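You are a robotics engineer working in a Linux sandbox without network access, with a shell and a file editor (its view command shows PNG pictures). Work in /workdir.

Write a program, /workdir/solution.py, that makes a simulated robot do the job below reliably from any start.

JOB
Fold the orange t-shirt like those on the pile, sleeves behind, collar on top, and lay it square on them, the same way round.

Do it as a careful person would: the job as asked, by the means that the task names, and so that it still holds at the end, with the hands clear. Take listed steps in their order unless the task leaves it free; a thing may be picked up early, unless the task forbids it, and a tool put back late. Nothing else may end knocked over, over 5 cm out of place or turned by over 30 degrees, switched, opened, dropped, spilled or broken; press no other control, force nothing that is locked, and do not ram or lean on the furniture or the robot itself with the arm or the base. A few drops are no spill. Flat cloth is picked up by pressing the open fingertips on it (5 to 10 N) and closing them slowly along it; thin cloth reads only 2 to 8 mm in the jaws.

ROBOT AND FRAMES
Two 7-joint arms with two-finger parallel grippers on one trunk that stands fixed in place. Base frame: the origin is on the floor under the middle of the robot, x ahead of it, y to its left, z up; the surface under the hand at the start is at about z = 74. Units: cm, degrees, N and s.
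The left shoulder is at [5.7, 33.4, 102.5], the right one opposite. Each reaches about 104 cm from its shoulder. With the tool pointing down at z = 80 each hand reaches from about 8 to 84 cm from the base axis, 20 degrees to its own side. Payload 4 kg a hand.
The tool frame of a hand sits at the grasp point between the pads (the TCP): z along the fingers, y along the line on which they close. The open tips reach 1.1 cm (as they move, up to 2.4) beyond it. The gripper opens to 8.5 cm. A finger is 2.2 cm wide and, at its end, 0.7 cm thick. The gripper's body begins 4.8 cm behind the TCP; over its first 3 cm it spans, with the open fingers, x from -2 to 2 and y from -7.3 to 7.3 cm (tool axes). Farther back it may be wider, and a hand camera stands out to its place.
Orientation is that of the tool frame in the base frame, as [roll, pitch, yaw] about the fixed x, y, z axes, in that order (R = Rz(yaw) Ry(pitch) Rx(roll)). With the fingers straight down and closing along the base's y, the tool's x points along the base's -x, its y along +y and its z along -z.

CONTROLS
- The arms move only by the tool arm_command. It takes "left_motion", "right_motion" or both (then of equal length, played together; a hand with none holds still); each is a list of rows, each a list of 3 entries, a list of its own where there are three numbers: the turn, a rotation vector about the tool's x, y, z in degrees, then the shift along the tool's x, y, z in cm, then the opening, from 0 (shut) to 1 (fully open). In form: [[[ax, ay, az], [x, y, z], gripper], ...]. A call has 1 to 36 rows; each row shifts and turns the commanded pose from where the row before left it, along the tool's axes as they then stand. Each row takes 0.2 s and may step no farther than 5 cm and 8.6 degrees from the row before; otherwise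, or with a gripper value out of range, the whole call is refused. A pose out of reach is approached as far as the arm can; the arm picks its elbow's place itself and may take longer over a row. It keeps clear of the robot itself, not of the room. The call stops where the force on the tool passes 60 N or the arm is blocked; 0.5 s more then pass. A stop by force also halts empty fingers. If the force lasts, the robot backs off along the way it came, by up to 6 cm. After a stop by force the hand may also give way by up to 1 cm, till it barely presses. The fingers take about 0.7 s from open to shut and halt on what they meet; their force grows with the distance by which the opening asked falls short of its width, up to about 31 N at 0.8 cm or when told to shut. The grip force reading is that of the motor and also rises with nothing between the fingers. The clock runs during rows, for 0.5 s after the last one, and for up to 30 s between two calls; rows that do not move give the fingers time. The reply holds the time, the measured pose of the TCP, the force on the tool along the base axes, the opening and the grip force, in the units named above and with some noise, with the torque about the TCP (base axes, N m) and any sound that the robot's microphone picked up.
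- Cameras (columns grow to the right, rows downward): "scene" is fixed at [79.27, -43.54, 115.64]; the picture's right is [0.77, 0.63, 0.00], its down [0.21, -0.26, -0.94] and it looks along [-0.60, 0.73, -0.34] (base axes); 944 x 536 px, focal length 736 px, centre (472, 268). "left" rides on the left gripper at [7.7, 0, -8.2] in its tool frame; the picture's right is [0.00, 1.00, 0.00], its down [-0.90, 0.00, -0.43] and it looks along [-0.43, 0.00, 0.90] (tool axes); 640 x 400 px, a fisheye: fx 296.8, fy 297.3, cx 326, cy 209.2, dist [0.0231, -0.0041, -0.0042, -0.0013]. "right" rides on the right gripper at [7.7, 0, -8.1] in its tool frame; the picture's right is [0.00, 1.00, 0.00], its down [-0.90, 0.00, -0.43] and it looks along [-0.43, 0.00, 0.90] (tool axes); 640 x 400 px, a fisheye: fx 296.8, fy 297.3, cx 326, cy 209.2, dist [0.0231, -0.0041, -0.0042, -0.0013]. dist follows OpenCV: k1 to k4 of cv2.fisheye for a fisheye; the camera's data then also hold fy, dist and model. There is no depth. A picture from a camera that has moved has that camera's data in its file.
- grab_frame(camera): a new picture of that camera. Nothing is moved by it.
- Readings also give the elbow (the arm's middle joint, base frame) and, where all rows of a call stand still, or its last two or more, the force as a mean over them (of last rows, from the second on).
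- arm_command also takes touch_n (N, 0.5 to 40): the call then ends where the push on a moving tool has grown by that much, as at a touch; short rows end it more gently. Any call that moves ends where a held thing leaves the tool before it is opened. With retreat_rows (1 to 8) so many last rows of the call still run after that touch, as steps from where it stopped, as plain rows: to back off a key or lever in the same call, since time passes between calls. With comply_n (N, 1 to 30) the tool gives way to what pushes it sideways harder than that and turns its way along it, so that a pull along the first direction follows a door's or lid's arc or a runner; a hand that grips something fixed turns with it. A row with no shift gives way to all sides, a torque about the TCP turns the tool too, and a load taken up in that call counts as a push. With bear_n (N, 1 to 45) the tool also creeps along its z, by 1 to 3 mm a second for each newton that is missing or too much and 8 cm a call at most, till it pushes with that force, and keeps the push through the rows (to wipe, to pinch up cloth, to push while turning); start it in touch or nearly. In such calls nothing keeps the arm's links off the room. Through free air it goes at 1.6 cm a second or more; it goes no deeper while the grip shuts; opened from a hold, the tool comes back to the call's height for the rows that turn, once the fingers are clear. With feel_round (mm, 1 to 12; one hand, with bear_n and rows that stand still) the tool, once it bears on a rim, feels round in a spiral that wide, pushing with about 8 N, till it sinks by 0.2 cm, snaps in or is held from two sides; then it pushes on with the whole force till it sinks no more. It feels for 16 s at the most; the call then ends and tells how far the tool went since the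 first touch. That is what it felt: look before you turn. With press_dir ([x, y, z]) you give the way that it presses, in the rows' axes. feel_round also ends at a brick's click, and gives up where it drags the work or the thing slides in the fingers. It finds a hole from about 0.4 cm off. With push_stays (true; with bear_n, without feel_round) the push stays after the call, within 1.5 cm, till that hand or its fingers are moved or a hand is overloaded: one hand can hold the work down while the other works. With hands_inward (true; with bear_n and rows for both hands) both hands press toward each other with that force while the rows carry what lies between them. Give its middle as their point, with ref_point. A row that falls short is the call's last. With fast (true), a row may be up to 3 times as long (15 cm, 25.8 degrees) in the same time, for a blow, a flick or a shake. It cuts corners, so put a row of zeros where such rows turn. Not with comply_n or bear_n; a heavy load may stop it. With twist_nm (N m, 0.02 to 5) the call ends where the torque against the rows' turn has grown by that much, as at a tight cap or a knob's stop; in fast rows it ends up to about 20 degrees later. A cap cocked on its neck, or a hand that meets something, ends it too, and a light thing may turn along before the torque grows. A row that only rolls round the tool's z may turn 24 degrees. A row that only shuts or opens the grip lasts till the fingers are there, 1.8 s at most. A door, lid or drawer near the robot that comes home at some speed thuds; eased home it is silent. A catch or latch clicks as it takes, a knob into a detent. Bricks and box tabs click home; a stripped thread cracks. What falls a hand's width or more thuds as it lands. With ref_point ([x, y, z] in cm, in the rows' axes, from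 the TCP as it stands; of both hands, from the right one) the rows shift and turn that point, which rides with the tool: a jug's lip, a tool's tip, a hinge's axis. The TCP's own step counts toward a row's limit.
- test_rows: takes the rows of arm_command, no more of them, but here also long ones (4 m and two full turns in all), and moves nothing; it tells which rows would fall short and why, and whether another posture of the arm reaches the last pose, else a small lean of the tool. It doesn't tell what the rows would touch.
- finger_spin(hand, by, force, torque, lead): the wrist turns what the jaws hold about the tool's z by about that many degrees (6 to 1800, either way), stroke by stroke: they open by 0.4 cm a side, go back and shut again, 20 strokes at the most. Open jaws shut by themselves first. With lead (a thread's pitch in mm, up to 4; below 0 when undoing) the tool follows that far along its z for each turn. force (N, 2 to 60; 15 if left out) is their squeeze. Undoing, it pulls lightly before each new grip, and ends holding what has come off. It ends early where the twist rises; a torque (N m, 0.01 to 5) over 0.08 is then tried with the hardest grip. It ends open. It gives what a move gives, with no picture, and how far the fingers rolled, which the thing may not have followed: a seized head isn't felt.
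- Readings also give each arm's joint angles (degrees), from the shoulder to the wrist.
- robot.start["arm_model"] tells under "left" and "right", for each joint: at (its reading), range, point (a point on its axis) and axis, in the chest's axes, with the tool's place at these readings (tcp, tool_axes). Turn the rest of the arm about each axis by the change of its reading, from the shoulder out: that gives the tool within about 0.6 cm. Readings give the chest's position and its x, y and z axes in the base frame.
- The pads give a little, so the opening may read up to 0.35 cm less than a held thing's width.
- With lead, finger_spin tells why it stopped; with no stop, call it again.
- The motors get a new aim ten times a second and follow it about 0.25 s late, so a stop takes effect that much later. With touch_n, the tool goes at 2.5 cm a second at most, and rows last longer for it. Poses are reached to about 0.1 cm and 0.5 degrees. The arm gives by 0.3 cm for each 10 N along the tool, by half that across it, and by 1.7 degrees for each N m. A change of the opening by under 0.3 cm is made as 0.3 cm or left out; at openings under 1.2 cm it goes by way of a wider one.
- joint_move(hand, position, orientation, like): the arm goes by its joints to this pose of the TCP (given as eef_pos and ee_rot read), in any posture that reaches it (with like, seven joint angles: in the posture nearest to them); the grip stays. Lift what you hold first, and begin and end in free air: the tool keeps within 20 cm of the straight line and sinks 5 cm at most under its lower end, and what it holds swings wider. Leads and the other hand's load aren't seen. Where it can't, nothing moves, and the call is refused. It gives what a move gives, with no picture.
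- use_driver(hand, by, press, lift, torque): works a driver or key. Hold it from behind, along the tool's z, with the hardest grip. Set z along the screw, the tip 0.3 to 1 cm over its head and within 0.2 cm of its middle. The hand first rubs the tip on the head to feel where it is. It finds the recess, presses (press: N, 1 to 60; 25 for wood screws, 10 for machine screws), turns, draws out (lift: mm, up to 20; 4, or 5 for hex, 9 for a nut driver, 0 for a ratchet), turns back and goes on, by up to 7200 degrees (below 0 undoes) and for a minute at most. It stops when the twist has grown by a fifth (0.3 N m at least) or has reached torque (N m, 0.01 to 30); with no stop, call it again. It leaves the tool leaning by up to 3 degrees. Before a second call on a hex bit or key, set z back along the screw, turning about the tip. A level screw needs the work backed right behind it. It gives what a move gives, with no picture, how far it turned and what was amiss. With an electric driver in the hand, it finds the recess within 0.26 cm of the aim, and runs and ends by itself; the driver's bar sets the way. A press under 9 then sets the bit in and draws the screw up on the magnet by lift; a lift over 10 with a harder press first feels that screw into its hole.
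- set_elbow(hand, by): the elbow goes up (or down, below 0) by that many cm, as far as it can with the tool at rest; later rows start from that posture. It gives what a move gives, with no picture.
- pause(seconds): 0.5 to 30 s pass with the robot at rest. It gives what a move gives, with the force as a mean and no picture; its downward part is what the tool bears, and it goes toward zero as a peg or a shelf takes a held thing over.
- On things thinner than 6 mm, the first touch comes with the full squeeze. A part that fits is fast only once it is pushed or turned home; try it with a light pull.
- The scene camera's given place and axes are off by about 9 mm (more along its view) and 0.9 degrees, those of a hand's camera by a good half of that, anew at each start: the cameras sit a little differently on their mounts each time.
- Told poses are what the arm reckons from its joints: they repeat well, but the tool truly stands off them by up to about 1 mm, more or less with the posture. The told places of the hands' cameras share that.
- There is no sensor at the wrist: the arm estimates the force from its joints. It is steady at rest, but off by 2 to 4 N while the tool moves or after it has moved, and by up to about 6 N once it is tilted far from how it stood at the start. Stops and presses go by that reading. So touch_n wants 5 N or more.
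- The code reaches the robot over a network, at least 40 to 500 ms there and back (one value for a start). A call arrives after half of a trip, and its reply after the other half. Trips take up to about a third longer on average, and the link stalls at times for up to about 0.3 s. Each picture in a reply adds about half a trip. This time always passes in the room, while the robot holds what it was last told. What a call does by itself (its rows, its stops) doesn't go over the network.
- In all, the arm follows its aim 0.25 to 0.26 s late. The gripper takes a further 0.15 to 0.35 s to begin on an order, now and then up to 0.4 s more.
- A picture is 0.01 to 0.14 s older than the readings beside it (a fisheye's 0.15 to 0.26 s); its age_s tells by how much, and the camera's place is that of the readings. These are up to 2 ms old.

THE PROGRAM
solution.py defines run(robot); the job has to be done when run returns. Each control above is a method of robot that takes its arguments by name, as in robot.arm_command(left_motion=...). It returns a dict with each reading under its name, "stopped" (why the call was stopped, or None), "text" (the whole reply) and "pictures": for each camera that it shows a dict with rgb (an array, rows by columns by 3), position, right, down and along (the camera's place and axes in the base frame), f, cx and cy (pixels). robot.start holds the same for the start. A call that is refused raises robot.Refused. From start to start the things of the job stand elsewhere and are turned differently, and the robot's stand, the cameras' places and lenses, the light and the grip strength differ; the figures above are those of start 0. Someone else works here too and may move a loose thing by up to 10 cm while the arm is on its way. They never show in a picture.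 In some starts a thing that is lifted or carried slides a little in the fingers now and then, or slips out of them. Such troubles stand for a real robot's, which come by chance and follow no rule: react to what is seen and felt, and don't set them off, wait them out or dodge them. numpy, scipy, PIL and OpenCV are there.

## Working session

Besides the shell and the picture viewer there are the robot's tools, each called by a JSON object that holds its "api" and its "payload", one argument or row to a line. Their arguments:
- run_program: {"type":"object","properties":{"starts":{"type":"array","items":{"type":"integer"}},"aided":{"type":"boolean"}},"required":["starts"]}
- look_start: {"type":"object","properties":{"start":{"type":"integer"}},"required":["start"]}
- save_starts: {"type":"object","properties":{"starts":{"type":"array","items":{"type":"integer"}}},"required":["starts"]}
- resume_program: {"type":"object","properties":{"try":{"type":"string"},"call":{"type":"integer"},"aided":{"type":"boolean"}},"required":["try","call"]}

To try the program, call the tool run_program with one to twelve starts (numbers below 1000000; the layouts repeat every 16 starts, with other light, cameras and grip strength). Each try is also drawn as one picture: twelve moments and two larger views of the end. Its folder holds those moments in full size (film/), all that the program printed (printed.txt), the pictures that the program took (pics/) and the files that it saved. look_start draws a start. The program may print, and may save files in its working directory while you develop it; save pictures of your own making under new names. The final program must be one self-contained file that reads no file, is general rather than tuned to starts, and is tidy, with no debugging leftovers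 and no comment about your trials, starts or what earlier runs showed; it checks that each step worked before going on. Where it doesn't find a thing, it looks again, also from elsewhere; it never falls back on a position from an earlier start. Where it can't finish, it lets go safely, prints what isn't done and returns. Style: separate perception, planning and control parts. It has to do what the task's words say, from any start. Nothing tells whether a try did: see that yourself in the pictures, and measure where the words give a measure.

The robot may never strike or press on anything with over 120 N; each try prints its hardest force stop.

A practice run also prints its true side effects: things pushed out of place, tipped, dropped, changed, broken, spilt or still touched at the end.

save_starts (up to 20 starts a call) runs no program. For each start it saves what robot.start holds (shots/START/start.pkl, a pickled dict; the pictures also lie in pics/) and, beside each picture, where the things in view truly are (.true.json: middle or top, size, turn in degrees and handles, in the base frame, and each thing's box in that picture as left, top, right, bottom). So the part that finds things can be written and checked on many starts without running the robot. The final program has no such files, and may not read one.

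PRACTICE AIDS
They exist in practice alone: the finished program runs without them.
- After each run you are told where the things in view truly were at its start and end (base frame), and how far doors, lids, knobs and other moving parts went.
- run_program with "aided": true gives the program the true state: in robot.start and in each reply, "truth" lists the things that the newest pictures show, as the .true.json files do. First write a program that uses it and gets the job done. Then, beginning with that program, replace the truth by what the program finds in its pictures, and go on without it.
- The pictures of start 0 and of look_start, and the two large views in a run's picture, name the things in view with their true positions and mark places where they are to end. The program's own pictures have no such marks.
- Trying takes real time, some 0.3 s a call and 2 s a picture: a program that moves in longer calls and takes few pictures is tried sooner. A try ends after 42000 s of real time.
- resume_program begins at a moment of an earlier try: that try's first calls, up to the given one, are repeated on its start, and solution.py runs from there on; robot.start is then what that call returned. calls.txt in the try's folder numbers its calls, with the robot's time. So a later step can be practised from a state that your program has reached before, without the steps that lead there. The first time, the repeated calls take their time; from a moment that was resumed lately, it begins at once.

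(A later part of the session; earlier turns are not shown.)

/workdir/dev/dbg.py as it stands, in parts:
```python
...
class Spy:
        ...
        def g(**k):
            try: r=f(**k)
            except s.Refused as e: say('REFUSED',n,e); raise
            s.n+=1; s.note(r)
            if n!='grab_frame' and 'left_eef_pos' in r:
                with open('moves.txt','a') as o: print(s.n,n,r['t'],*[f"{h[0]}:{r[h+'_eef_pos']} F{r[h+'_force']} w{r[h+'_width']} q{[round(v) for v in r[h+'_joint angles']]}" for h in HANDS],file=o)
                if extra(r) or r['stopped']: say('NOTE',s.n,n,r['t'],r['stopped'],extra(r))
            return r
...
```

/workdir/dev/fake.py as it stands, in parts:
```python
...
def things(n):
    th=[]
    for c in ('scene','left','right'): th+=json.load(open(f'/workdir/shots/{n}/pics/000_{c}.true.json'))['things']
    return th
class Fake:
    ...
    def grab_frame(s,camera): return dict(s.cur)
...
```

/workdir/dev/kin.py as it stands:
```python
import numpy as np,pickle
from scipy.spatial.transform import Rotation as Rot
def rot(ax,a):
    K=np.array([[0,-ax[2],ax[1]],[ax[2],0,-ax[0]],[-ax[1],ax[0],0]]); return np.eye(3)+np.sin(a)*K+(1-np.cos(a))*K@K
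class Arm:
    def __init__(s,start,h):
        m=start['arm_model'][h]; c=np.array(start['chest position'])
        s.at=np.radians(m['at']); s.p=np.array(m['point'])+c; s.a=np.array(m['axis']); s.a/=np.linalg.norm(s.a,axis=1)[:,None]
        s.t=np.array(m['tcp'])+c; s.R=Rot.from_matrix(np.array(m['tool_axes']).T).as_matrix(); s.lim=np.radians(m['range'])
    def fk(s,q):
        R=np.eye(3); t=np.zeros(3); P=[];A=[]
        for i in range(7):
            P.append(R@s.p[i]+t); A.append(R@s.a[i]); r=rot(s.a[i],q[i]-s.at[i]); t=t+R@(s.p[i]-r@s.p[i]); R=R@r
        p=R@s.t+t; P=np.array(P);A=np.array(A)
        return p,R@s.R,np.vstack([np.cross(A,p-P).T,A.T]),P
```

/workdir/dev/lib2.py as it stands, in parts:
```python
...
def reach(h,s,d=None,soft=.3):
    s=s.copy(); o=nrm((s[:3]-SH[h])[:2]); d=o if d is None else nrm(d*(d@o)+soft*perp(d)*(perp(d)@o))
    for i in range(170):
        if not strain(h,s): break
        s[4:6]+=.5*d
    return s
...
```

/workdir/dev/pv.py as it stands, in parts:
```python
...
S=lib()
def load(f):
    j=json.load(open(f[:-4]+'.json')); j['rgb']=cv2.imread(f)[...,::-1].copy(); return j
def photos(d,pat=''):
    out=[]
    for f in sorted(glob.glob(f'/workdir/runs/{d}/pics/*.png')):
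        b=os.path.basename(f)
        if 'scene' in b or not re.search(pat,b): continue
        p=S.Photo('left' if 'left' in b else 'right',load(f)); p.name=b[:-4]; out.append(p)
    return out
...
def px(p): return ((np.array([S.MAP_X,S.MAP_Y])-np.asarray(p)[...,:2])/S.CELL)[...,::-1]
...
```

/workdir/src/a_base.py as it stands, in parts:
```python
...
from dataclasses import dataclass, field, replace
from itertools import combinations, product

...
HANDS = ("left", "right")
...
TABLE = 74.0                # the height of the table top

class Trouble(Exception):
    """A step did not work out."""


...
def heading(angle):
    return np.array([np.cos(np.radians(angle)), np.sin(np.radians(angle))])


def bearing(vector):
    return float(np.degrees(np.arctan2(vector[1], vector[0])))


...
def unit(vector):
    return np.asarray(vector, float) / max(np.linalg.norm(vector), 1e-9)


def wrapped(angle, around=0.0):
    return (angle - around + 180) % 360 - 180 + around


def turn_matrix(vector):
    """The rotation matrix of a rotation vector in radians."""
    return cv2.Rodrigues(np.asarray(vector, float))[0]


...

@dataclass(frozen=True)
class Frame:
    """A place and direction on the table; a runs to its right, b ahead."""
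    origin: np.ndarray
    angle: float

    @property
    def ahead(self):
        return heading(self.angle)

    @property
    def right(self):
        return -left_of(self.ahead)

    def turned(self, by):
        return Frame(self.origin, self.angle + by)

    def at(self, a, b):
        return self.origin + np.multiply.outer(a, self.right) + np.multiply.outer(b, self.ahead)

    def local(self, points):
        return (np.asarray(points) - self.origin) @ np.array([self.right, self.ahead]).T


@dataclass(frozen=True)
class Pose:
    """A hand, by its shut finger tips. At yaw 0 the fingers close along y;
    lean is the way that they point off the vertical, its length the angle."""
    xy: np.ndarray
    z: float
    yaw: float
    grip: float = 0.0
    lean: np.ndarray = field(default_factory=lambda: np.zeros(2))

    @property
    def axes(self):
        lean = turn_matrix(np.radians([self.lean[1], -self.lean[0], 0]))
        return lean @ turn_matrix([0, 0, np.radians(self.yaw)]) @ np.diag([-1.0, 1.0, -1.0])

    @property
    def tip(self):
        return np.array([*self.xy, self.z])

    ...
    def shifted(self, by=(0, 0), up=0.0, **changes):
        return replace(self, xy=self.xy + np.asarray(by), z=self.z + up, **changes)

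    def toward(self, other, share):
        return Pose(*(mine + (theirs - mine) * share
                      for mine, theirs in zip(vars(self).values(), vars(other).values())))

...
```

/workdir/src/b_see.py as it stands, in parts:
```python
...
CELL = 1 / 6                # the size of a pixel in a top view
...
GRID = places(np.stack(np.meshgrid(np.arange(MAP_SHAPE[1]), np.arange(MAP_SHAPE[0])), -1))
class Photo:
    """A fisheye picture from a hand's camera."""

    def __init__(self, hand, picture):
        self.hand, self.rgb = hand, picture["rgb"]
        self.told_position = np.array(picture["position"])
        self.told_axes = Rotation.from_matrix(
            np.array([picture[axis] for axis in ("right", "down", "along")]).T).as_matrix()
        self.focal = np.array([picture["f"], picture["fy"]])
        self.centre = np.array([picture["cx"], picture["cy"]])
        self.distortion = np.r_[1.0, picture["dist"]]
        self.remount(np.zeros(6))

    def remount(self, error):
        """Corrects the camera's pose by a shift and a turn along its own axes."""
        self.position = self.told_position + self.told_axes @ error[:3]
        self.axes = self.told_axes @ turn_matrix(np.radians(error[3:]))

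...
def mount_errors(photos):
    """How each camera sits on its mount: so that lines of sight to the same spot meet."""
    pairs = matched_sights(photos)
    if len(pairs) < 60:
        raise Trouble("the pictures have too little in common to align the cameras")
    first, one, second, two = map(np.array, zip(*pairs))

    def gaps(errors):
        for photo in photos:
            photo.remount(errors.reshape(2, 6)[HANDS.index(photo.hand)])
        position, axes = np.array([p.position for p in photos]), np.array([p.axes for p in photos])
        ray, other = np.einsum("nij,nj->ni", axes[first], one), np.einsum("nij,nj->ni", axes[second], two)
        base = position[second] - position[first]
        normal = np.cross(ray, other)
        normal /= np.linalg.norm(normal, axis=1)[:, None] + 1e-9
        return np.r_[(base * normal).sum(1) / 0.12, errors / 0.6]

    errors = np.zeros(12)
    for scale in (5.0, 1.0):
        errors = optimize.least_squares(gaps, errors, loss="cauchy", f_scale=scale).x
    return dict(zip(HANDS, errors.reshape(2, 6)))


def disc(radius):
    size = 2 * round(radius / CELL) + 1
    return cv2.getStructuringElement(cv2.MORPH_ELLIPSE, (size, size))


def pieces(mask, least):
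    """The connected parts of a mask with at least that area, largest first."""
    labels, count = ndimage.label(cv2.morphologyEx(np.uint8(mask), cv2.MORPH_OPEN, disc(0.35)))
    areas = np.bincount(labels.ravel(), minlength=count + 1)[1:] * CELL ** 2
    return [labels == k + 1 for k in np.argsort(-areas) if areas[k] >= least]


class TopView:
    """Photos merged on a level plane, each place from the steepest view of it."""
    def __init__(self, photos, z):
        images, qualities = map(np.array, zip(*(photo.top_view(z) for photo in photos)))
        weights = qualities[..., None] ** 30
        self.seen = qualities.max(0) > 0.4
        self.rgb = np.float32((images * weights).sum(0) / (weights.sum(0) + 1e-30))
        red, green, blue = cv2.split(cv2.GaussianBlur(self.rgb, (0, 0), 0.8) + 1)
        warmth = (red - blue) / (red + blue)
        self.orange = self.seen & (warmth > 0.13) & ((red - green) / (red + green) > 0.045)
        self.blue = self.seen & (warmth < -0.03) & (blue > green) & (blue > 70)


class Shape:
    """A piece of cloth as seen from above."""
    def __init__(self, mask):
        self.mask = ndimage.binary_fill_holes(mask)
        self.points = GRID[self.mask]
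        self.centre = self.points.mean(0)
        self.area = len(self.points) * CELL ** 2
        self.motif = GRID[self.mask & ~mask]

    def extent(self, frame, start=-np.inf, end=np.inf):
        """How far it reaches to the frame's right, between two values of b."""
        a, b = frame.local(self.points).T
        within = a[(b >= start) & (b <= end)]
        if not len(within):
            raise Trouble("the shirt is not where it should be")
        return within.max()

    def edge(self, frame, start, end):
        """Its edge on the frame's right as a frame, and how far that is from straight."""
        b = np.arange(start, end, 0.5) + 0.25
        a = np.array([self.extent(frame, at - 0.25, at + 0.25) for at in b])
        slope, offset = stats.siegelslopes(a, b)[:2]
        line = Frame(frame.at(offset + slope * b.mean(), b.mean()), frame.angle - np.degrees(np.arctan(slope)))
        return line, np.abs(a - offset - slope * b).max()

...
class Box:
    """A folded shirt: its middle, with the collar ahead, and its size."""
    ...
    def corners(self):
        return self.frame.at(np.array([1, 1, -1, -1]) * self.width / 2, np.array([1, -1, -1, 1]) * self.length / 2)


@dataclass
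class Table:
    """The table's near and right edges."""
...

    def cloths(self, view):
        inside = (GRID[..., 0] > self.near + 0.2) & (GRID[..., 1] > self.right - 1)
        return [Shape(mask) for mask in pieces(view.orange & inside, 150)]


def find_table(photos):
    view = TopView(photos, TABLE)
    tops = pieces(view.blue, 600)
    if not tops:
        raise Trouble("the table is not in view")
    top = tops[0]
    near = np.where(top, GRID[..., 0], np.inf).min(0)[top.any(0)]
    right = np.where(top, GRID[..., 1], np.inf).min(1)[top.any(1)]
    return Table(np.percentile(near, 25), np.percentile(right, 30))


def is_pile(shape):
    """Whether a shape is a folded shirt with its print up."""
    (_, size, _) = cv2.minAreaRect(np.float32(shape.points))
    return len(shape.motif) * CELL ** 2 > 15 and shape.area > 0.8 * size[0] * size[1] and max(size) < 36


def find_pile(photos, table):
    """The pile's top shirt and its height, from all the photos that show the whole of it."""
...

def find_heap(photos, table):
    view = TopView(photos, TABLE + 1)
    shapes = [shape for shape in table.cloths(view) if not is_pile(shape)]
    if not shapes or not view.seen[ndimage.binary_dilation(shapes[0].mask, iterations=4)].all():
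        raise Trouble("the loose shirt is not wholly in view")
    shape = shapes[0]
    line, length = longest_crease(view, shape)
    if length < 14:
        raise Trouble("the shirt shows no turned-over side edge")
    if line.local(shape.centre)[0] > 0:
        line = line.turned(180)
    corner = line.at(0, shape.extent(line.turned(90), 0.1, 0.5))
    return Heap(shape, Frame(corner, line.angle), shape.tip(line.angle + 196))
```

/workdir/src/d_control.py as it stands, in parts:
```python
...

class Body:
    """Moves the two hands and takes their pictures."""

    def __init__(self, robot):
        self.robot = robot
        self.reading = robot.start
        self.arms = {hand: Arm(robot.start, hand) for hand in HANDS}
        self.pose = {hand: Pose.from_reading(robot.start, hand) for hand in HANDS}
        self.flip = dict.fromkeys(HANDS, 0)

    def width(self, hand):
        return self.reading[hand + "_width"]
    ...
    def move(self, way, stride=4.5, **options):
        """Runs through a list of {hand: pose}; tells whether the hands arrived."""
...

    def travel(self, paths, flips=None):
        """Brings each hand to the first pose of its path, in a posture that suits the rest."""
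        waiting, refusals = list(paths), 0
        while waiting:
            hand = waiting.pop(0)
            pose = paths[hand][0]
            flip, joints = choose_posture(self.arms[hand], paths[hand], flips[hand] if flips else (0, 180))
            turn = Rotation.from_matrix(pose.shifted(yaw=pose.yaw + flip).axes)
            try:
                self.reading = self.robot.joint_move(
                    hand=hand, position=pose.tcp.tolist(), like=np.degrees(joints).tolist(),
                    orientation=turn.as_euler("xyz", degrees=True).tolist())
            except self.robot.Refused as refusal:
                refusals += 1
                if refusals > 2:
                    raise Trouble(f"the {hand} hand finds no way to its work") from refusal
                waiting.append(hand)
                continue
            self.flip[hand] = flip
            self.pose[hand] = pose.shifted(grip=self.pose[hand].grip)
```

View /tmp/a.png

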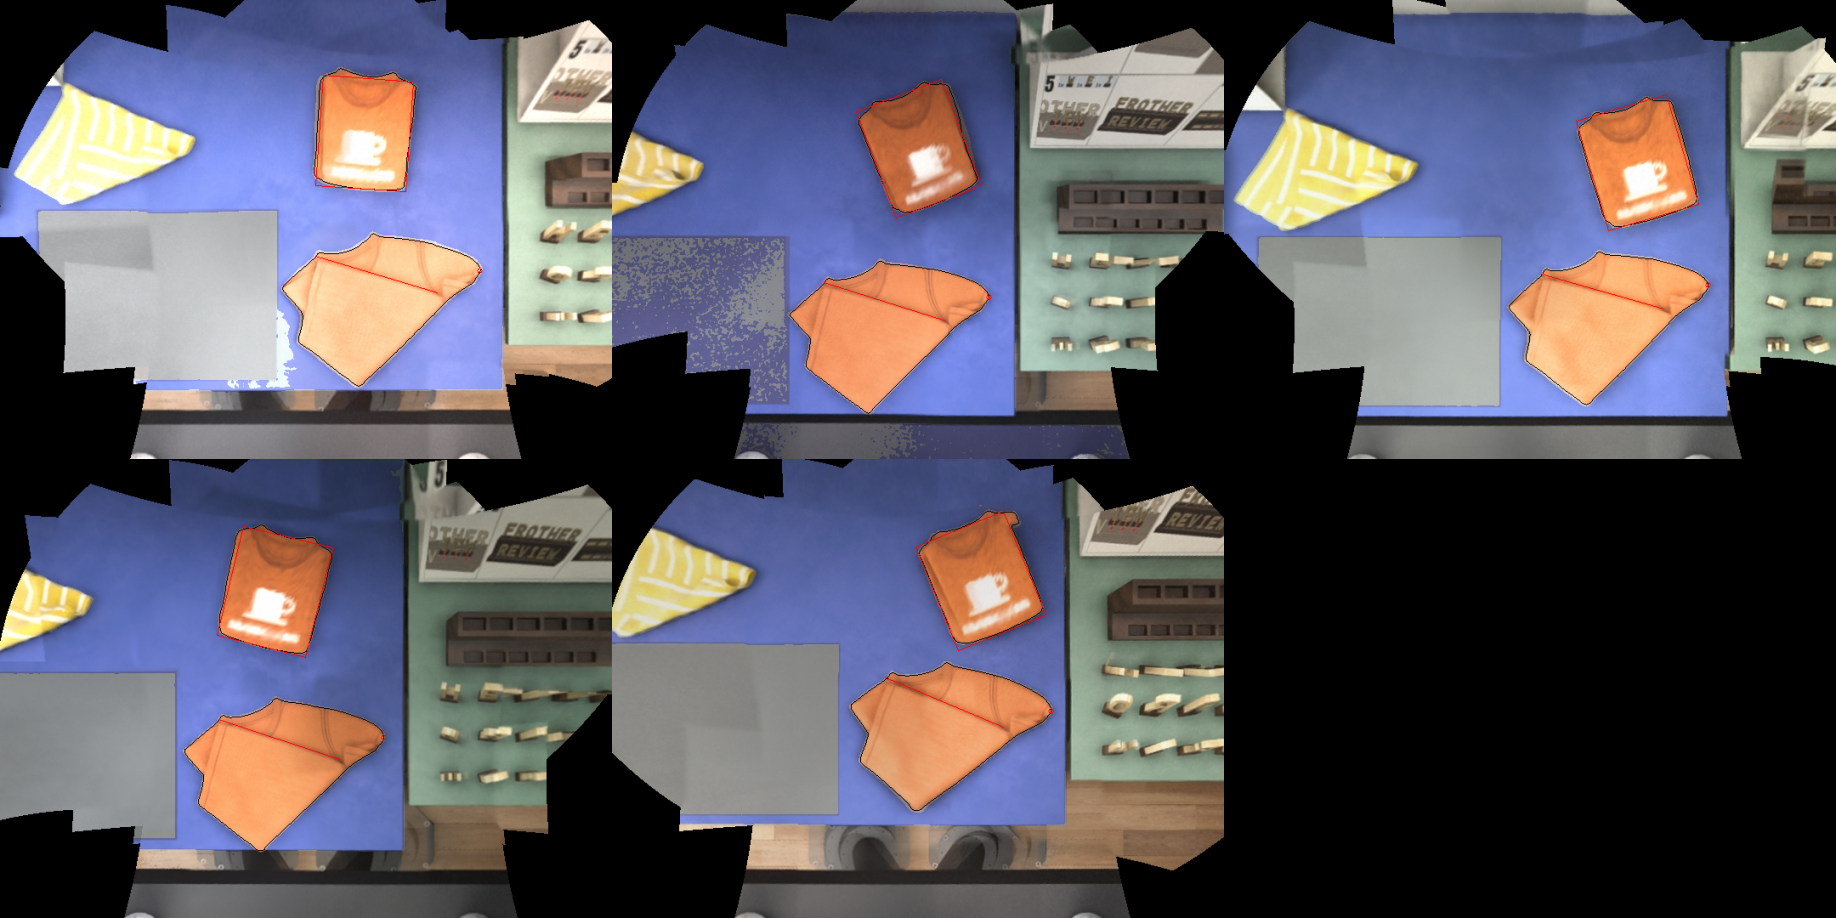

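```bash
cd /workdir; python3 - <<'EOF'
s=open('src/b_see.py').read()
s=s.replace("""        self.seen = qualities.max(0) > 0.4
""","""        self.quality = qualities.max(0)
        self.seen = self.quality > 0.4
""")
s=s.replace("""        self.mask = ndimage.binary_fill_holes(mask)
""","""        self.plain, self.mask = mask, ndimage.binary_fill_holes(mask)
""")
s=s.replace('''    def cloths(self, view):
        inside = (GRID[..., 0] > self.near + 0.2) & (GRID[..., 1] > self.right - 1)
        return [Shape(mask) for mask in pieces(view.orange & inside, 150)]
''','''    @property
    def mask(self):
        return (GRID[..., 0] > self.near + 0.2) & (GRID[..., 1] > self.right - 1)

    def cloths(self, view):
        return [Shape(mask) for mask in pieces(view.orange & self.mask, 150)]
''')
s=s.replace('''        return self.frame.at(np.array([1, 1, -1, -1]) * self.width / 2, np.array([1, -1, -1, 1]) * self.length / 2)
''','''        return self.frame.at(np.array([1, 1, -1, -1]) * self.width / 2, np.array([1, -1, -1, 1]) * self.length / 2)

    def covers(self, margin):
        return (np.abs(self.frame.local(GRID)) < [self.width / 2 + margin, self.length / 2 + margin]).all(-1)
''')
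s=s.replace('''    shapes = [shape for shape in table.cloths(view) if not is_pile(shape)]
    if not shapes or not view.seen[ndimage.binary_dilation(shapes[0].mask, iterations=4)].all():
        raise Trouble("the loose shirt is not wholly in view")
    shape = shapes[0]
''','''    shape = find_shirt(view, table, pile)
''').replace("def find_heap(photos, table):","def find_heap(photos, table, pile):")
s=s.replace('''@dataclass
class Heap:''','''def find_shirt(view, table, pile):
    """The outline of the loose shirt on the table."""
    masks = pieces(view.orange & table.mask & ~pile.covers(0.6), 200)
    if not masks or not view.seen[ndimage.binary_dilation(masks[0], iterations=4)].all():
        raise Trouble("the loose shirt is not wholly in view")
    return Shape(masks[0])


def has_moved(shape, photos, table, pile):
    """Whether close-up photos disagree with an outline seen before."""
    view = TopView(photos, TABLE + 1)
    differs = (view.orange ^ shape.plain) & (view.quality > 0.78) & table.mask & ~pile.covers(4)
    return cv2.morphologyEx(np.uint8(differs), cv2.MORPH_OPEN, disc(0.8)).sum() * CELL ** 2 > 8


@dataclass
class Heap:''')
s+='''

@dataclass
class Flat:
    """The shirt face down. The frame starts at the back of the neck and runs to the hem;
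    far and near are the side edges, and roughness is how far they are from straight."""
    shape: Shape
    frame: Frame
    far: Frame
    near: Frame
    hem: Frame
    roughness: float

    @property
    def length(self):
        return self.frame.local(self.frame.crossing(self.hem))[1]

    def sides(self, b):
        """Where the near and the far edge lie at some distance from the neck."""
        level = Frame(self.frame.at(0, b), self.frame.angle + 90)
        return [self.frame.local(level.crossing(edge))[0] for edge in (self.near, self.far)]


def find_flat(photos, table, pile, near_from):
    """The shirt as laid, with its far side folded; its near edge is straight from b = near_from on."""
    shape = find_shirt(TopView(photos, TABLE + 0.5), table, pile)
    frame = Frame(shape.centre, LAY_DIRECTION)
    for _ in range(2):
        top, bottom = -shape.extent(frame.turned(-90)), shape.extent(frame.turned(90))
        far, far_roughness = shape.edge(frame, top + 6, bottom - 4)
        frame = Frame(shape.centre, far.angle)
    middle = Frame(far.at(-pile.width / 2 - 0.5, 0), far.angle)
    a, b = middle.local(shape.points).T
    tips = []
    for side in (-1, 1):
        own = (a * side > 2) & (a * side < 9)
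        tips.append(shape.points[own & (b < b[own].min(initial=np.inf) + 0.4)])
    if not all(map(len, tips)):
        raise Trouble("the collar is not to be seen")
    neck = (tips[0].mean(0) + tips[1].mean(0)) / 2 + (COLLAR_RISE - 0.25) * far.ahead
    frame = Frame(neck, far.angle)
    length = shape.extent(frame.turned(90))
    near, near_roughness = shape.edge(frame.turned(180), -length + 3, -near_from)
    hem, hem_roughness = shape.edge(frame.turned(90), -frame.local(far.origin)[0] + 2,
                                    -frame.local(near.origin)[0] - 2)
    return Flat(shape, frame, far, near.turned(-180), hem, max(far_roughness, near_roughness, hem_roughness))


@dataclass
class Parcel:
    """The folded shirt."""
    shape: Shape
    box: Box


def find_parcel(photos, table, pile):
    shape = find_shirt(TopView(photos, TABLE + 1.2), table, pile)
    return Parcel(shape, shape.box(LAY_DIRECTION))
'''
open('src/b_see.py','w').write(s)
s=open('src/a_base.py').read()
s=s.replace('''    def local(self, points):
        return (np.asarray(points) - self.origin) @ np.array([self.right, self.ahead]).T
''','''    def local(self, points):
        return (np.asarray(points) - self.origin) @ np.array([self.right, self.ahead]).T

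    def crossing(self, other):
        """Where this frame's line ahead meets that of the other."""
        return self.at(0, -other.local(self.origin)[0] / (self.ahead @ other.right))
''')
s=s.replace('''

class Trouble''','''
# The cut of the flat shirt: (from its middle line, from the back of its neck).
SLEEVE_TIP = np.array([25.2, 9.8])
HEM_CORNER = np.array([16.1, 42.2])
COLLAR_RISE = 1.3           # the collar's tips stand out beyond the back of the neck
LAY_DIRECTION = 90.0        # the shirt is laid across the table, its hem to the left


class Trouble''',1)
open('src/a_base.py','w').write(s)
EOF
cat > src/c_plan.py <<'EOF'


# ---------------------------------------------------------------- planning

SIGN = {"left": 1, "right": -1}
LOOK_HEIGHT = 33.0


def over(xy, height, yaw, grip=0.0, lean=(0, 0)):
    """A pose at some height over the table."""
    return Pose(np.array(xy, float), TABLE + height, yaw, grip, np.array(lean, float))


def hanging(length, pull):
    """The span and the height of a length of cloth that rises from the table.
    pull is the level force at its foot, in lengths of its own weight."""
    return pull * np.arcsinh(length / pull), np.hypot(length, pull) - pull


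@dataclass
class Carry:
    """Two pinches, the way along which they are carried and the directions
    in which the open fingers then draw off. Each is given as {hand: ...}."""
    grips: dict
    way: list
    away: dict
    stride: float = 3.5
    flips: tuple = (0, 180)
    free: np.ndarray = None


class Planner:
    """Turns what was seen into poses that the arms can reach."""

    def __init__(self, arms):
        self.arms = arms

    def eased(self, poses, free=None):
        return {hand: self.arms[hand].eased(pose, free) for hand, pose in poses.items()}

    def pinches(self, poses, free):
        """Reachable pinches, raised by as much as their lean lowers a finger's edge."""
        return {hand: pose.shifted(up=0.7 * abs(np.sin(np.radians(pose.lean @ heading(pose.yaw)))))
                for hand, pose in self.eased(poses, free).items()}

    def survey(self, offset):
        """Views of the whole table with the hands turned three ways."""
        return [self.eased({hand: over([x, middle + offset + sign * apart], height, sign * yaw, 1, (ahead, sign * out))
                            for hand, sign in SIGN.items()})
                for x, middle, apart, height, yaw, ahead, out in
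                ((38, 0, 20, 30, 90, 0, -18), (58, -6, 12, 26, 180, 22, 0), (40, -3, 16, 33, 270, 0, 0))]

    def view(self, centre, poses):
        """Poses on either side of a place, with the hands turned as they are."""
        return self.eased({hand: over(centre + [0, 15 * sign], LOOK_HEIGHT, poses[hand].yaw, 1)
                           for hand, sign in SIGN.items()})

    def pile_view(self, pile):
        return self.eased({hand: over(pile.frame.origin + [-14, 13 * sign], 27, 180 * sign, 1, (22, 0))
                           for hand, sign in SIGN.items()})

    @staticmethod
    def workplace(table, pile):
        """Where the back of the neck is to lie: the near sleeve on the table, the far fold clear of the pile."""
        x = min(table.near + SLEEVE_TIP[0] + 1, pile.corners[:, 0].min() - pile.width / 2 - 2.3)
        return Frame(np.array([x, max(table.right + 3, -22)]), LAY_DIRECTION)

    def lay_out(self, heap, place, fold):
        """Hangs the shirt by one sleeve and one hem corner, draws it flat onto
        the table, face down, and folds the held side in at a = fold."""
        sleeve = Frame(heap.sleeve, heap.hem.angle + 16)
        grips = {"left": over(heap.hem.at(-1.7, -3.25), 1.1, heap.hem.angle, 0.4),
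                 "right": over(sleeve.at(-0.3, 0.5), 0.1, sleeve.angle + 92, 0.4)}
        held = {"left": HEM_CORNER - [1.2, 2.2], "right": SLEEVE_TIP - [1.4, 0]}
        draw = heading(place.angle - 90 + 4)
        yaws = {"left": place.angle + 4, "right": place.angle + 4 + 180 * round((sleeve.angle + 92 - place.angle) / 180)}

        def drawn(laid, lift=0.0):
            poses = {}
            for hand, point in held.items():
                aloft = (place.at(*point) - place.at(-SLEEVE_TIP[0], SLEEVE_TIP[1])) @ draw - laid
                span, height = hanging(aloft, max(0.45 * laid, 1e-3))
                behind = np.interp(laid, [0, 9, 12, 25], [3, 10.5, 10.5, 0])
                poses[hand] = over(place.at(*point) + draw * (span - aloft - behind), height + lift, yaws[hand])
            return self.eased(poses)

        raised = {"left": grips["left"].shifted(up=7, grip=0), "right": grips["right"].shifted(up=5, grip=0)}
        hung = drawn(0, 2)
        way = [raised, self.eased({hand: raised[hand].toward(hung[hand], 0.5).shifted([3, 0], 4) for hand in HANDS}), hung]
        way += [drawn(laid) for laid in (0, 1, 2, 4, 6, 9, 12, 16, 20, 25)]
        way += [self.eased({hand: over(*self.swung(place, point, fold, angle, 1.3), yaws[hand] - 4)
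                            for hand, point in held.items()}) for angle in (60, 90, 120, 150, 180)]
        return Carry(grips, way, dict.fromkeys(HANDS, -place.right))

    @staticmethod
    def swung(frame, point, fold, angle, lowest):
        """The place and height of a held point, swung a little slack about the line a = fold."""
        radius, angle = point[0] - fold, np.radians(angle)
        across = radius * np.cos(angle) * (1 if angle < 1.75 else 0.85)
        return frame.at(fold + across, point[1]), max(lowest, 0.9 * abs(radius) * np.sin(angle))

    def fold_side(self, flat, table, width):
        """Folds the near side in, by its sleeve and its hem corner."""
        frame = flat.frame
        corner = frame.local(flat.near.crossing(flat.hem)) + [0.6, -2]
        sleeve = frame.local(flat.shape.tip(frame.angle + 90)) + [0.6, 0.4]
        sleeve += np.array([1, 0.2]) * max(0, table.near + 1.7 - frame.at(*sleeve)[0])
        grips = self.pinches({"left": over(frame.at(*corner), 0.1, frame.angle, 0.4),
                              "right": over(frame.at(*sleeve), 0.1, frame.angle, 0.4)}, frame.ahead)
        held = {"left": corner + [0.4, 0], "right": sleeve + [0.7, 0]}
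        fold = (flat.sides(3)[1] - width - flat.sides(3)[1]) / 2
        way = [self.eased({hand: over(*self.swung(frame, point, fold, angle, 1.6), frame.angle)
                           for hand, point in held.items()}, frame.ahead)
               for angle in (15, 45, 70, 90, 120, 150, 180)]
        return Carry(grips, way, dict.fromkeys(HANDS, frame.right), 3.0, free=frame.ahead)

    def fold_in_half(self, strip):
        """Takes the shoulders over to the hem, which turns the front up."""
        frame = strip.frame
        near, far = strip.sides(4)
        hem_middle = np.mean(strip.sides(strip.length - 2))
        apart = (far - near) / 2 - 2.1
        start = {}
        for hand, sign in SIGN.items():
            a = (near + far) / 2 - sign * apart
            start[hand] = np.array([a, 1.25 - strip.shape.extent(frame.turned(-90), a - 0.5, a + 0.5)])
        end = strip.length + OVERLAP - 2.6

        def at(share, height, grip=0.0):
            return {hand: over(frame.at(*(start[hand] * (1 - share) + share * np.array([hem_middle - sign * apart, end]))),
                               height, frame.angle + 90, grip, 5 * sign * frame.right)
                    for hand, sign in SIGN.items()}

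        radius = (end - 1.6) / 2
        way = [self.eased(at((1 - np.cos(angle)) / 2, max(1.8, 0.85 * radius * np.sin(angle))), frame.ahead)
               for angle in np.radians([12, 35, 60, 90, 120, 150, 170, 180])]
        return Carry(self.pinches(at(0, 0.15, 0.5), frame.ahead), way,
                     dict.fromkeys(HANDS, frame.ahead), flips=(0,), free=frame.ahead)

    def stack(self, parcel, pile, pile_top):
        """Takes the parcel by its sides below the shoulders and lays it on the pile, fold first."""
        box = parcel.box
        opening, inset, scoop, below = STACK
        level = box.length / 2 - below
        right, left = (parcel.shape.extent(box.frame.turned(turn), b - 1.1, b + 1.1)
                       for turn, b in ((0, level), (180, -level)))
        held = Frame(box.frame.at((right - left) / 2, level), box.frame.angle)
        apart = (right + left) / 2 - inset

        def at(frame, b, height, lean, grip=0.0, inward=0.0):
            return {hand: over(frame.at(-sign * apart, b), height, frame.angle + 180 * sign, grip,
                               lean * frame.ahead + inward * sign * frame.right) for hand, sign in SIGN.items()}

        grips = self.pinches(at(held, 0, 0.05 + 0.03 * scoop, 0, opening, scoop), held.ahead)
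        apart += SPREAD
        goal = Frame(pile.frame.at(-box.frame.local(held.origin)[0] * -1, level), pile.frame.angle)
        top, hang = pile_top - TABLE, box.length - below
        lean = max(pose.lean @ goal.ahead for pose in self.eased(at(goal, 0, top + 2, 30), goal.ahead).values())
        way = [self.eased(at(held, b, height, tilt), held.ahead)
               for b, height, tilt in ((-1, 5, 10), (-6, 14, 20), (-12, hang + 4, 30))]
        way.append(self.eased(at(goal, -22, top + hang + 2.5, 30), goal.ahead))
        way += [self.eased(at(goal, -hang * back, top + hang * height, lean), goal.ahead)
                for back, height in ((0.92, 1.06), (0.54, 0.82), (0.27, 0.55), (0.08, 0.28), (0, 0.11))]
        return Carry(grips, way, {hand: -sign * goal.right for hand, sign in SIGN.items()}, 2.8, (0,), goal.ahead)


OVERLAP = 1.15
STACK = (0.45, 0.7, 10, 4.7)
SPREAD = -0.5
EOF
cat >> src/d_control.py <<'EOF'

    def go(self, way, stride=4.5):
        if not self.move(way, stride):
            raise Trouble(self.reading["stopped"] or "the hands fell short of their way")

    def detour(self, goals):
        """A way to the goals on which the hands keep clear of each other."""
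        middle = {hand: self.pose[hand].toward(goals[hand], 0.5) for hand in HANDS}
        gaps = [poses["left"].xy - poses["right"].xy for poses in (self.pose, goals)]
        closest = min(gaps, key=np.linalg.norm)
        room = unit(closest) * np.clip(25 - np.linalg.norm(closest), 0, 7)
        height = max(pose.z for pose in middle.values())
        return [{hand: self.arms[hand].eased(replace(middle[hand].shifted(sign * room), z=height))
                 for hand, sign in SIGN.items()}, goals]

    def photos(self):
        """A photo from each hand, once both have come to rest."""
        self.move([self.pose] * 2)
        return [Photo(hand, self.robot.grab_frame(camera=hand)["pictures"][hand], self.mounts[hand])
                for hand in HANDS]

    def holds(self):
        return all(self.width(hand) > 0.1 for hand in HANDS)

    def approach(self, carry):
        """Brings the open hands over their pinches."""
        stand, hover = ({hand: self.arms[hand].eased(pose, carry.free) for hand, pose in poses.items()} for poses in (
            {hand: over(self.pose[hand].xy, self.pose[hand].z - TABLE, carry.grips[hand].yaw, 1) for hand in HANDS},
            {hand: carry.grips[hand].shifted(up=13, grip=1) for hand in HANDS}))
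        self.travel({hand: [stand[hand], hover[hand], carry.grips[hand]] + [poses[hand] for poses in carry.way]
                     for hand in HANDS}, carry.flips)
        self.go(self.detour(hover))

    def pinch(self, grips):
        self.go([{hand: pose.shifted(up=4) for hand, pose in grips.items()}] * 3)
        self.go([grips, grips, {hand: pose.shifted(grip=0) for hand, pose in grips.items()}], 2.0)

    def let_go(self, away, free=None):
        """Opens the fingers a little, draws them off the cloth and lifts them."""
        self.move([{hand: self.arms[hand].eased(self.pose[hand].shifted(out * away[hand], up, grip=grip), free)
                    for hand in HANDS}
                   for out, up, grip in ((0.75, 0, 0.22), (1.5, 0, 0.45), (1.9, 0.5, 0.45), (2.2, 1, 0.45), (2.5, 9, 0.45))])


class Job:
    """The steps of the job, each with a look before it and a check after it."""

    def __init__(self, robot):
        self.body = Body(robot)
        self.planner = Planner(self.body.arms)
        self.table = self.pile = self.pile_top = None
        self.step = "finding the shirt and the pile"

    def survey(self):
        """Aligns the cameras and finds the table and the pile."""
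        photos = []
        for offset in (0, -9, 9):
            views = self.planner.survey(offset)
            self.body.travel({hand: [poses[hand] for poses in views] for hand in HANDS}, (0,))
            for poses in views:
                self.body.go([poses])
                photos += self.body.photos()
            try:
                self.body.mounts = mount_errors(photos)
                self.table = find_table(photos)
                self.pile, self.pile_top = find_pile(photos, self.table)
                return photos
            except Trouble as trouble:
                failure = trouble
        raise failure

    def look(self, finder, centre, photos=()):
        """What the finder makes of views round a place; looks from elsewhere where it fails."""
        photos = list(photos)
        for offset in ([None] if photos else []) + [(0, 0), (-7, -6), (3, 8)]:
            if offset:
                self.body.go(self.body.detour(self.planner.view(centre + offset, self.body.pose)))
                photos += self.body.photos()
            try:
                return finder(photos, self.table, self.pile)
            except Trouble as trouble:
                failure = trouble
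        raise failure

    def carry(self, seen, finder, plan):
        """Pinches the shirt as seen and carries it as planned; looks anew where it moved or a pinch missed."""
        body = self.body
        for attempt in range(4):
            if attempt:
                seen = self.look(finder, seen.shape.centre)
            carry = plan(seen)
            body.approach(carry)
            if has_moved(seen.shape, body.photos(), self.table, self.pile):
                continue
            body.pinch({hand: pose.shifted(up=-0.1 * attempt) for hand, pose in carry.grips.items()})
            if body.holds():
                body.go(carry.way, carry.stride)
                if not body.holds():
                    raise Trouble("the shirt slipped from the fingers")
                body.let_go(carry.away, carry.free)
                return
            body.let_go(dict.fromkeys(HANDS, np.zeros(2)), carry.free)
        raise Trouble("the fingers get no hold of the cloth")

    def look_at_pile(self):
        views = self.planner.pile_view(self.pile)
        self.body.go(self.body.detour({hand: pose.shifted(yaw=wrapped(pose.yaw, self.body.pose[hand].yaw))
                                       for hand, pose in views.items()}))
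        return self.body.photos()

    def do(self):
        planner = self.planner
        photos = self.survey()
        heap = self.look(find_heap, np.array([self.table.near + 18, 0]), photos)
        place, width = planner.workplace(self.table, self.pile), self.pile.width + 1
        middle = place.at(0, 20)

        self.step = "laying the shirt flat"
        self.carry(heap, find_heap, lambda seen: planner.lay_out(seen, place, width / 2))
        find_sheet = partial(find_flat, near_from=22)
        sheet = self.look(find_sheet, middle)

        self.step = "folding the second side in"
        self.carry(sheet, find_sheet, lambda seen: planner.fold_side(seen, self.table, width))
        find_strip = partial(find_flat, near_from=5)
        strip = self.look(find_strip, middle)

        self.step = "folding the shirt in half"
        self.carry(strip, find_strip, planner.fold_in_half)
        self.look(find_parcel, place.at(0, 31))
        self.pile, self.pile_top = find_pile(self.look_at_pile(), self.table)
        parcel = self.look(find_parcel, place.at(0, 31))

        self.step = "laying the shirt on the pile"
        self.carry(parcel, find_parcel, lambda seen: planner.stack(seen, self.pile, self.pile_top))
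        self.last = self.look_at_pile()
EOF
python3 - <<'EOF'
s=open('/workdir/src/d_control.py').read()
s=s.replace('''        self.flip = dict.fromkeys(HANDS, 0)
''','''        self.flip = dict.fromkeys(HANDS, 0)
        self.mounts = dict.fromkeys(HANDS, np.zeros(6))
''').replace("def travel(self, paths, flips=None):","def travel(self, paths, flips):").replace("flips[hand] if flips else (0, 180))","flips)")
open('/workdir/src/d_control.py','w').write(s)
s=open('/workdir/src/b_see.py').read()
s=s.replace("def __init__(self, hand, picture):","def __init__(self, hand, picture, mount_error):").replace("self.remount(np.zeros(6))","self.remount(mount_error)")
open('/workdir/src/b_see.py','w').write(s)
s=open('/workdir/src/a_base.py').read()
s=s.replace("from itertools","from functools import partial\nfrom itertools")
open('/workdir/src/a_base.py','w').write(s)
s=open('/workdir/dev/pv.py').read()
s=s.replace("load(f)); p.name","load(f),np.zeros(6)); p.name")
open('/workdir/dev/pv.py','w').write(s)
EOF
grep -n "def hs" -A3 dev/e5.py | head
```

```text
58:    def hs(h,b_,z,g):
59-        s=S(G(7.4*side[h],b_),z,yaw[h]+ax,g,-ea*side[h]*6)
60-        return reach(h,s,d=ea if side[h]>0 else None,lim=72)
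61-    T={h:hs(h,1.6,.15,.5) for h in HANDS}
```

```bash
cd /workdir; python3 - <<'EOF'
s=open('src/c_plan.py').read()
s=s.replace("""        sleeve = Frame(heap.sleeve, heap.hem.angle + 16)
        grips = {"left": over(heap.hem.at(-1.7, -3.25), 1.1, heap.hem.angle, 0.4),""","""        hem = Frame(heap.hem.origin, wrapped(heap.hem.angle, place.angle))
        sleeve = Frame(heap.sleeve, hem.angle + 16)
        grips = {"left": over(hem.at(-1.7, -3.25), 1.1, hem.angle, 0.4),""")
s=s.replace("""        draw = heading(place.angle - 90 + 4)
        yaws = {"left": place.angle + 4, "right": place.angle + 4 + 180 * round((sleeve.angle + 92 - place.angle) / 180)}
""","""        draw = place.turned(4).right
""").replace("height + lift, yaws[hand])","height + lift, place.angle + 4)").replace("yaws[hand] - 4)","place.angle)")
s=s.replace("""        fold = (flat.sides(3)[1] - width - flat.sides(3)[1]) / 2
""","").replace("def fold_side(self, flat, table, width):","def fold_side(self, flat, table, fold):").replace("Folds the near side in, by","Folds the near side in at a = fold, by")
s=s.replace("OVERLAP - 2.6","OVERLAP - 4.2").replace("-box.frame.local(held.origin)[0] * -1","(right - left) / 2")
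open('src/c_plan.py','w').write(s)
s=open('src/d_control.py').read()
s=s.replace("planner.fold_side(seen, self.table, width)","planner.fold_side(seen, self.table, -width / 2)")
s=s.replace("""        gaps = [poses["left"].xy - poses["right"].xy for poses in (self.pose, goals)]
        closest = min(gaps, key=np.linalg.norm)
        room = unit(closest) * np.clip(25 - np.linalg.norm(closest), 0, 7)
""","""        room = max(elbow_room(self.pose), elbow_room(goals), key=np.linalg.norm)
""")
s=s.replace("""carry.grips[hand].shifted(up=13, grip=1) for hand in HANDS}""","""carry.grips[hand].shifted(0.3 * sign * elbow_room(carry.grips), 13, grip=1) for hand, sign in SIGN.items()}""")
s=s.replace('''class Body:''','''def elbow_room(poses):
    """The shift of the left hand, and against it of the right one, that parts hands which are close."""
    gap = poses["left"].xy - poses["right"].xy
    return unit(gap) * np.clip(25 - np.linalg.norm(gap), 0, 7)


class Body:''')
s=s.replace("        self.look(find_parcel, place.at(0, 31))\n        self.pile,","        self.pile,")
open('src/d_control.py','w').write(s)
EOF
cat > /tmp/t.py <<'EOF'
import sys,time; sys.path.insert(0,'/workdir/dev')
from pv import *
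from fake import things
np.set_printoptions(precision=1,suppress=True,linewidth=150)
OFF=[(0,0),(0,-5),(0,-5),(0,-5),(0,-15),(-5,5),(-5,-15),(-5,-10),(-5,-5),(-5,-5),(0,5),(5,-15),(-5,5),(5,-5),(0,-5),(0,0)]
for s in range(12):
    P=photos(f'010_start{s}')[2:]
    p=[t for t in things(s) if t['name']=='folded orange t-shirt' and t['centre'][2]>76][0]
    pile=S.Box(S.Frame(np.array(p['centre'][:2]),p['yaw']+90),18.2,22.1); tb=S.Table(23+OFF[s][0],-24+OFF[s][1])
    for k,nf in ((1,22),(3,5)):
        try:
            f=S.find_flat(P[k:k+2],tb,pile,nf)
            print(s,k,f.frame.origin,round(f.frame.angle,1),'len %.1f rough %.1f'%(f.length,f.roughness),np.array(f.sides(4)),np.array(f.sides(40)),'hem %.1f'%(f.hem.angle-f.frame.angle-90),'area',round(f.shape.area),f.frame.local(f.shape.tip(f.frame.angle+90)) if k==1 else '', 'tb',np.array(list(vars(S.find_table(P[k:k+2])).values()))-[tb.near,tb.right] if k==1 else '')
        except S.Trouble as e: print(s,k,e)
EOF
python3 /tmp/t.py
```

```text
0 1 [ 48.2 -20.7] 90.0 len 42.7 rough 0.8 [-16.1   9.3] [-16.1   9.3] hem 4.4 area 1169 [-24.9  10.1] tb [35. -1.]
0 3 [ 45.8 -19.3] 86.7 len 41.4 rough 0.5 [-9.2  9.3] [-8.7  9.3] hem 3.3 area 768  tb 
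1 1 [ 48.8 -21.4] 91.7 len 43.9 rough 4.6 [-20.2   8.3] [-14.6   8.3] hem 16.9 area 1149 [-25.2  10.3] tb [-1.2 -1. ]
1 3 [ 46.5 -15.4] 102.7 len 41.7 rough 10.5 [-8.4  9.1] [0.9 9.1] hem 10.1 area 570  tb 
2 1 [ 47.4 -18.8] 88.7 len 41.2 rough 0.7 [-14.4   9.4] [-16.1   9.4] hem 3.1 area 1120 [-24.4  10. ] tb [34.5  0.2]
2 3 [ 46.2 -19.4] 87.5 len 42.1 rough 1.3 [-9.6  8.8] [-9.4  8.8] hem 2.5 area 790  tb 
3 1 [ 48.  -20.5] 88.3 len 42.3 rough 0.7 [-15.    9.1] [-16.    9.1] hem 7.1 area 1128 [-25.    8.7] tb [34.8 -0.3]
3 3 [ 46.4 -19.8] 86.5 len 41.6 rough 0.7 [-9.   8.8] [-9.5  8.8] hem 3.5 area 766  tb 
4 1 [ 48.2 -20.1] 89.0 len 40.8 rough 3.0 [-21.4   8.8] [-12.    8.8] hem 10.8 area 946 [-16.6  19.8] tb [23.5  1. ]
4 3 [ 45.8 -17.9] 91.2 len 40.6 rough 1.3 [-7.7  9. ] [-6.9  9. ] hem 7.3 area 676  tb 
5 1 [ 42.2 -15.4] 89.0 len 43.5 rough 0.3 [-15.  10.] [-15.9  10. ] hem 2.7 area 1204 [-24.1  10.4] tb [34.  -0.5]
5 3 [ 41.8 -14.2] 87.9 len 42.3 rough 19.7 [-21.6   9.8] [-7.9  9.8] hem 3.3 area 1033  tb 
6 1 [ 42.5 -20. ] 88.4 len 42.7 rough 0.8 [-16.4   8.6] [-17.4   8.6] hem 6.2 area 1172 [-24.5  10.6] tb [-0.7  0.7]
6 3 [ 42.2 -20.2] 90.0 len 43.3 rough 0.5 [-9.7  9.5] [-9.7  9.5] hem 1.4 area 834  tb 
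7 1 [ 43.5 -20.7] 90.0 len 43.3 rough 1.2 [-16.2   8.2] [-17.    8.2] hem 5.4 area 1156 [-25.1   9.5] tb [-0.5 -0.5]
7 3 [ 41.7 -19. ] 90.0 len 41.8 rough 0.5 [-9.   9.3] [-9.   9.3] hem 2.5 area 777  tb 
8 1 [ 41.8 -19.3] 90.0 len 41.7 rough 0.7 [-14.5  10.4] [-15.3  10.4] hem 1.7 area 1135 [-23.4   9.9] tb [34.2  0.7]
8 3 [ 42.5 -20.1] 91.6 len 43.1 rough 0.3 [-9.9  9.9] [-8.9  9.9] hem 0.2 area 844  tb 
9 1 [ 43.  -19.9] 90.0 len 41.5 rough 0.5 [-15.7   9.7] [-15.7   9.7] hem 4.6 area 1130 [-24.7   9.9] tb [35.  0.]
9 3 [ 40.9 -19.9] 86.6 len 41.7 rough 0.4 [-8.7  9.1] [-10.2   9.1] hem 4.6 area 780  tb 
10 1 [ 48.5 -15.7] 90.6 len 42.0 rough 9.6 [-24.1   8.5] [-11.7   8.5] hem 24.7 area 1075 [-25.1   9.2] tb [34.2 -0.2]
10 3 [ 47.7 -12.2] 100.3 len 41.2 rough 6.9 [-9.4  8.9] [-3.   8.9] hem 24.8 area 653  tb 
11 1 [ 52.2 -19.2] 89.9 len 41.8 rough 0.9 [-15.9   9.7] [-16.    9.7] hem 0.1 area 1149 [-23.9  11. ] tb [0.8 0.8]
11 3 [ 49.4 -19.2] 87.3 len 42.3 rough 0.5 [-8.7  9.9] [-9.2  9.9] hem 2.7 area 816  tb 
```

```bash
cd /workdir; python3 - <<'EOF'
s=open('src/b_see.py').read()
s=s.replace("""        slope, offset = stats.siegelslopes(a, b)[:2]
""","""        misses = np.abs(a - np.polyval(stats.siegelslopes(a, b)[:2], b))
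        fitting = misses <= max(0.5, np.median(misses))
        slope, offset = np.polyfit(b[fitting], a[fitting], 1)
""")
s=s.replace("""        warmth = (red - blue) / (red + blue)
        self.orange = self.seen & (warmth > 0.13) & ((red - green) / (red + green) > 0.045)
        self.blue = self.seen & (warmth < -0.03) & (blue > green) & (blue > 70)
""","""        self.warmth = (red - blue) / (red + blue)
        self.orange = self.seen & (self.warmth > 0.13) & ((red - green) / (red + green) > 0.045)
        self.blue = self.seen & (self.warmth < -0.03) & (blue > green) & (blue > 50)
""")
s=s.replace("""    top = tops[0]
""","""    top = np.any(pieces(view.blue & (view.warmth < 0.5 * np.median(view.warmth[tops[0]])), 30), 0)
""").replace("np.percentile(near, 25), np.percentile(right, 30)","np.percentile(near, 15), np.percentile(right, 25)")
open('src/b_see.py','w').write(s)
EOF
cat > dev/fake2.py <<'EOF'
"""kinematic dry run of the whole job with synthetic outlines"""
import sys; sys.path.insert(0,'/workdir/dev')
from pv import *
from fake import Fake,things
OFF=[(0,0),(0,-5),(0,-5),(0,-5),(0,-15),(-5,5),(-5,-15),(-5,-10),(-5,-5),(-5,-5),(0,5),(5,-15),(-5,5),(5,-5),(0,-5),(0,0)]
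def poly(P):
    m=np.zeros(S.MAP_SHAPE,np.uint8); cv2.fillPoly(m,[px(P).round().astype(np.int32)],1); return S.Shape(m>0)
def one(n,v):
    th=things(n); p=[t for t in th if t['name']=='folded orange t-shirt' and t['centre'][2]>76][0]; t=[t for t in th if t['name']=='orange t-shirt'][0]
    pile=S.Box(S.Frame(np.array(p['centre'][:2]),p['yaw']+90),18.2,22.1); tb=S.Table(23+OFF[n][0],-24+OFF[n][1])
    N=np.array(t['neck'][:2]); C=np.array(t['own_corners'])[:,:2]; a=S.bearing(C[2]-N)-S.bearing([49.6-51.7,-20-5.7]); R=S.turn_matrix([0,0,np.radians(a)])[:2,:2]; g=lambda q:N+R@(np.array(q)-[51.7,5.7])
    job=S.Job(Fake(n,v)); place=job.planner.workplace(tb,pile)
    top=[(9.6,1.2),(6.3,-.2),(5.4,-1.3),(0,0),(-5.4,-1.3),(-6.3,-.2),(-9.6,1.2)]
    def shirt(*a):
        P={'laying the shirt flat':top+[(-25.2,9.8),(-20.2,18.4),(-16.1,16.7),(-16.1,42.2),(9.6,42.2)],'folding the second side in':top+[(-9.6,42.2),(9.6,42.2)]}.get(job.step,[(a,43.3-b) for a,b in top]+[(-9.6,22),(9.6,22)])
        return poly(place.at(*np.array(P).T))
    S.Photo=lambda *a:None; S.TopView=lambda *a:None; S.mount_errors=lambda p:job.body.mounts; S.find_table=lambda p:tb; S.find_pile=lambda *a:(pile,77.6); S.has_moved=lambda *a:False
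    S.find_shirt=shirt; S.find_heap=lambda *a:S.Heap(shirt(),S.Frame(g([49.9,12.1]),74.5+a),g([47.6,-20.6]))
    if hasattr(S,'find_stacked'): S.find_stacked=lambda *a:pile
    print(n,'place',place.origin.round(1),'pile',p['centre'],p['yaw']+90)
    job.do(); print('   t',job.body.reading['t'],'calls',job.body.robot.calls)
for n in sys.argv[1:]:
    if n!='-v': one(int(n),'-v' in sys.argv)
EOF
python3 dev/fake2.py 0 1 2 3 4 5 6 7 8 9 10 11 12 13 14 15 2>&1 | cut -c1-220
```

```text
0 place [ 46.8 -21. ] pile [70.8, -4.6, 77.1] 11.0
Traceback (most recent call last):
  File "/workdir/dev/fake2.py", line 23, in <module>
    if n!='-v': one(int(n),'-v' in sys.argv)
                ~~~^^^^^^^^^^^^^^^^^^^^^^^^^
  File "/workdir/dev/fake2.py", line 21, in one
    job.do(); print('   t',job.body.reading['t'],'calls',job.body.robot.calls)
    ~~~~~~^^
  File "sol", line 952, in do
  File "sol", line 918, in look
  File "/workdir/dev/fake2.py", line 18, in <lambda>
    S.find_shirt=shirt; S.find_heap=lambda *a:S.Heap(shirt(),S.Frame(g([49.9,12.1]),74.5+a),g([47.6,-20.6]))
                                                                                    ~~~~^~
TypeError: unsupported operand type(s) for +: 'float' and 'tuple'
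```

```bash
cd /workdir; sed -i 's/S.find_heap=lambda \*a:/S.find_heap=lambda *_:/' dev/fake2.py; python3 dev/fake2.py 0 1 2 3 4 5 6 7 8 9 10 11 12 13 14 15 2>&1 | cut -c1-220
```

```text
0 place [ 46.8 -21. ] pile [70.8, -4.6, 77.1] 11.0
0 call 47 left {'q6': (3.8, [37.0, 19.0, 77.0])}
   t 87.5 calls 51
1 place [ 47.5 -22. ] pile [72.0, -5.2, 77.1] -16.0
1 call 47 left {'q6': (5.4, [38.0, 18.0, 77.0])}
   t 89.4 calls 52
2 place [ 47. -22.] pile [71.8, -11.9, 77.1] 19.0
2 call 47 left {'q6': (4.8, [38.0, 18.0, 77.0])}
   t 88.1 calls 51
3 place [ 46.5 -22. ] pile [71.8, -7.1, 77.1] 25.0
3 call 47 left {'q6': (4.4, [37.0, 18.0, 77.0])}
   t 87.7 calls 51
4 place [ 49.2 -22. ] pile [74.1, -11.5, 77.1] -5.0
4 call 47 left {'q6': (7.4, [40.0, 18.0, 77.0])}
   t 89.8 calls 52
5 place [ 44.2 -16. ] pile [71.0, -0.3, 77.1] 22.0
5 call 47 left {'q6': (3.2, [35.0, 24.0, 77.0])}
   t 88.5 calls 51
6 place [ 43.8 -22. ] pile [68.3, -21.0, 77.1] 16.0
6 call 47 left {'q6': (1.3, [34.0, 18.0, 77.0])}
   t 90.8 calls 52
7 place [ 44.2 -22. ] pile [68.6, -14.3, 77.1] -3.0
7 call 47 left {'q6': (1.8, [35.0, 18.0, 77.0])}
   t 90.2 calls 52
8 place [ 44.2 -22. ] pile [68.3, -3.5, 77.1] 3.0
8 call 47 left {'q6': (1.8, [35.0, 18.0, 77.0])}
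   t 89.0 calls 52
9 place [ 42.4 -22. ] pile [67.2, -12.7, 77.1] 19.0
9 call 47 left {'q6': (1.7, [33.0, 18.0, 77.0])}
   t 88.3 calls 51
10 place [ 49.2 -16. ] pile [74.1, 6.1, 77.1] -14.0
10 call 47 left {'q6': (3.5, [40.0, 24.0, 77.0])}
   t 89.4 calls 52
11 place [ 52.3 -22. ] pile [76.0, -12.4, 77.1] 9.0
   t 88.3 calls 51
12 place [ 44.2 -16. ] pile [68.6, -2.1, 77.1] 2.0
12 call 47 left {'q6': (3.2, [35.0, 24.0, 77.0])}
   t 89.2 calls 52
Traceback (most recent call last):
  File "/workdir/dev/fake2.py", line 23, in <module>
    if n!='-v': one(int(n),'-v' in sys.argv)
                ~~~^^^^^^^^^^^^^^^^^^^^^^^^^
  File "/workdir/dev/fake2.py", line 9, in one
    th=things(n); p=[t for t in th if t['name']=='folded orange t-shirt' and t['centre'][2]>76][0]; t=[t for t in th if t['name']=='orange t-shirt'][0]
                    ~~~~~~~~~~~~~~~~~~~~~~~~~~~~~~~~~~~~~~~~~~~~~~~~~~~~~~~~~~~~~~~~~~~~~~~~~~~^^^
IndexError: list index out of range
```

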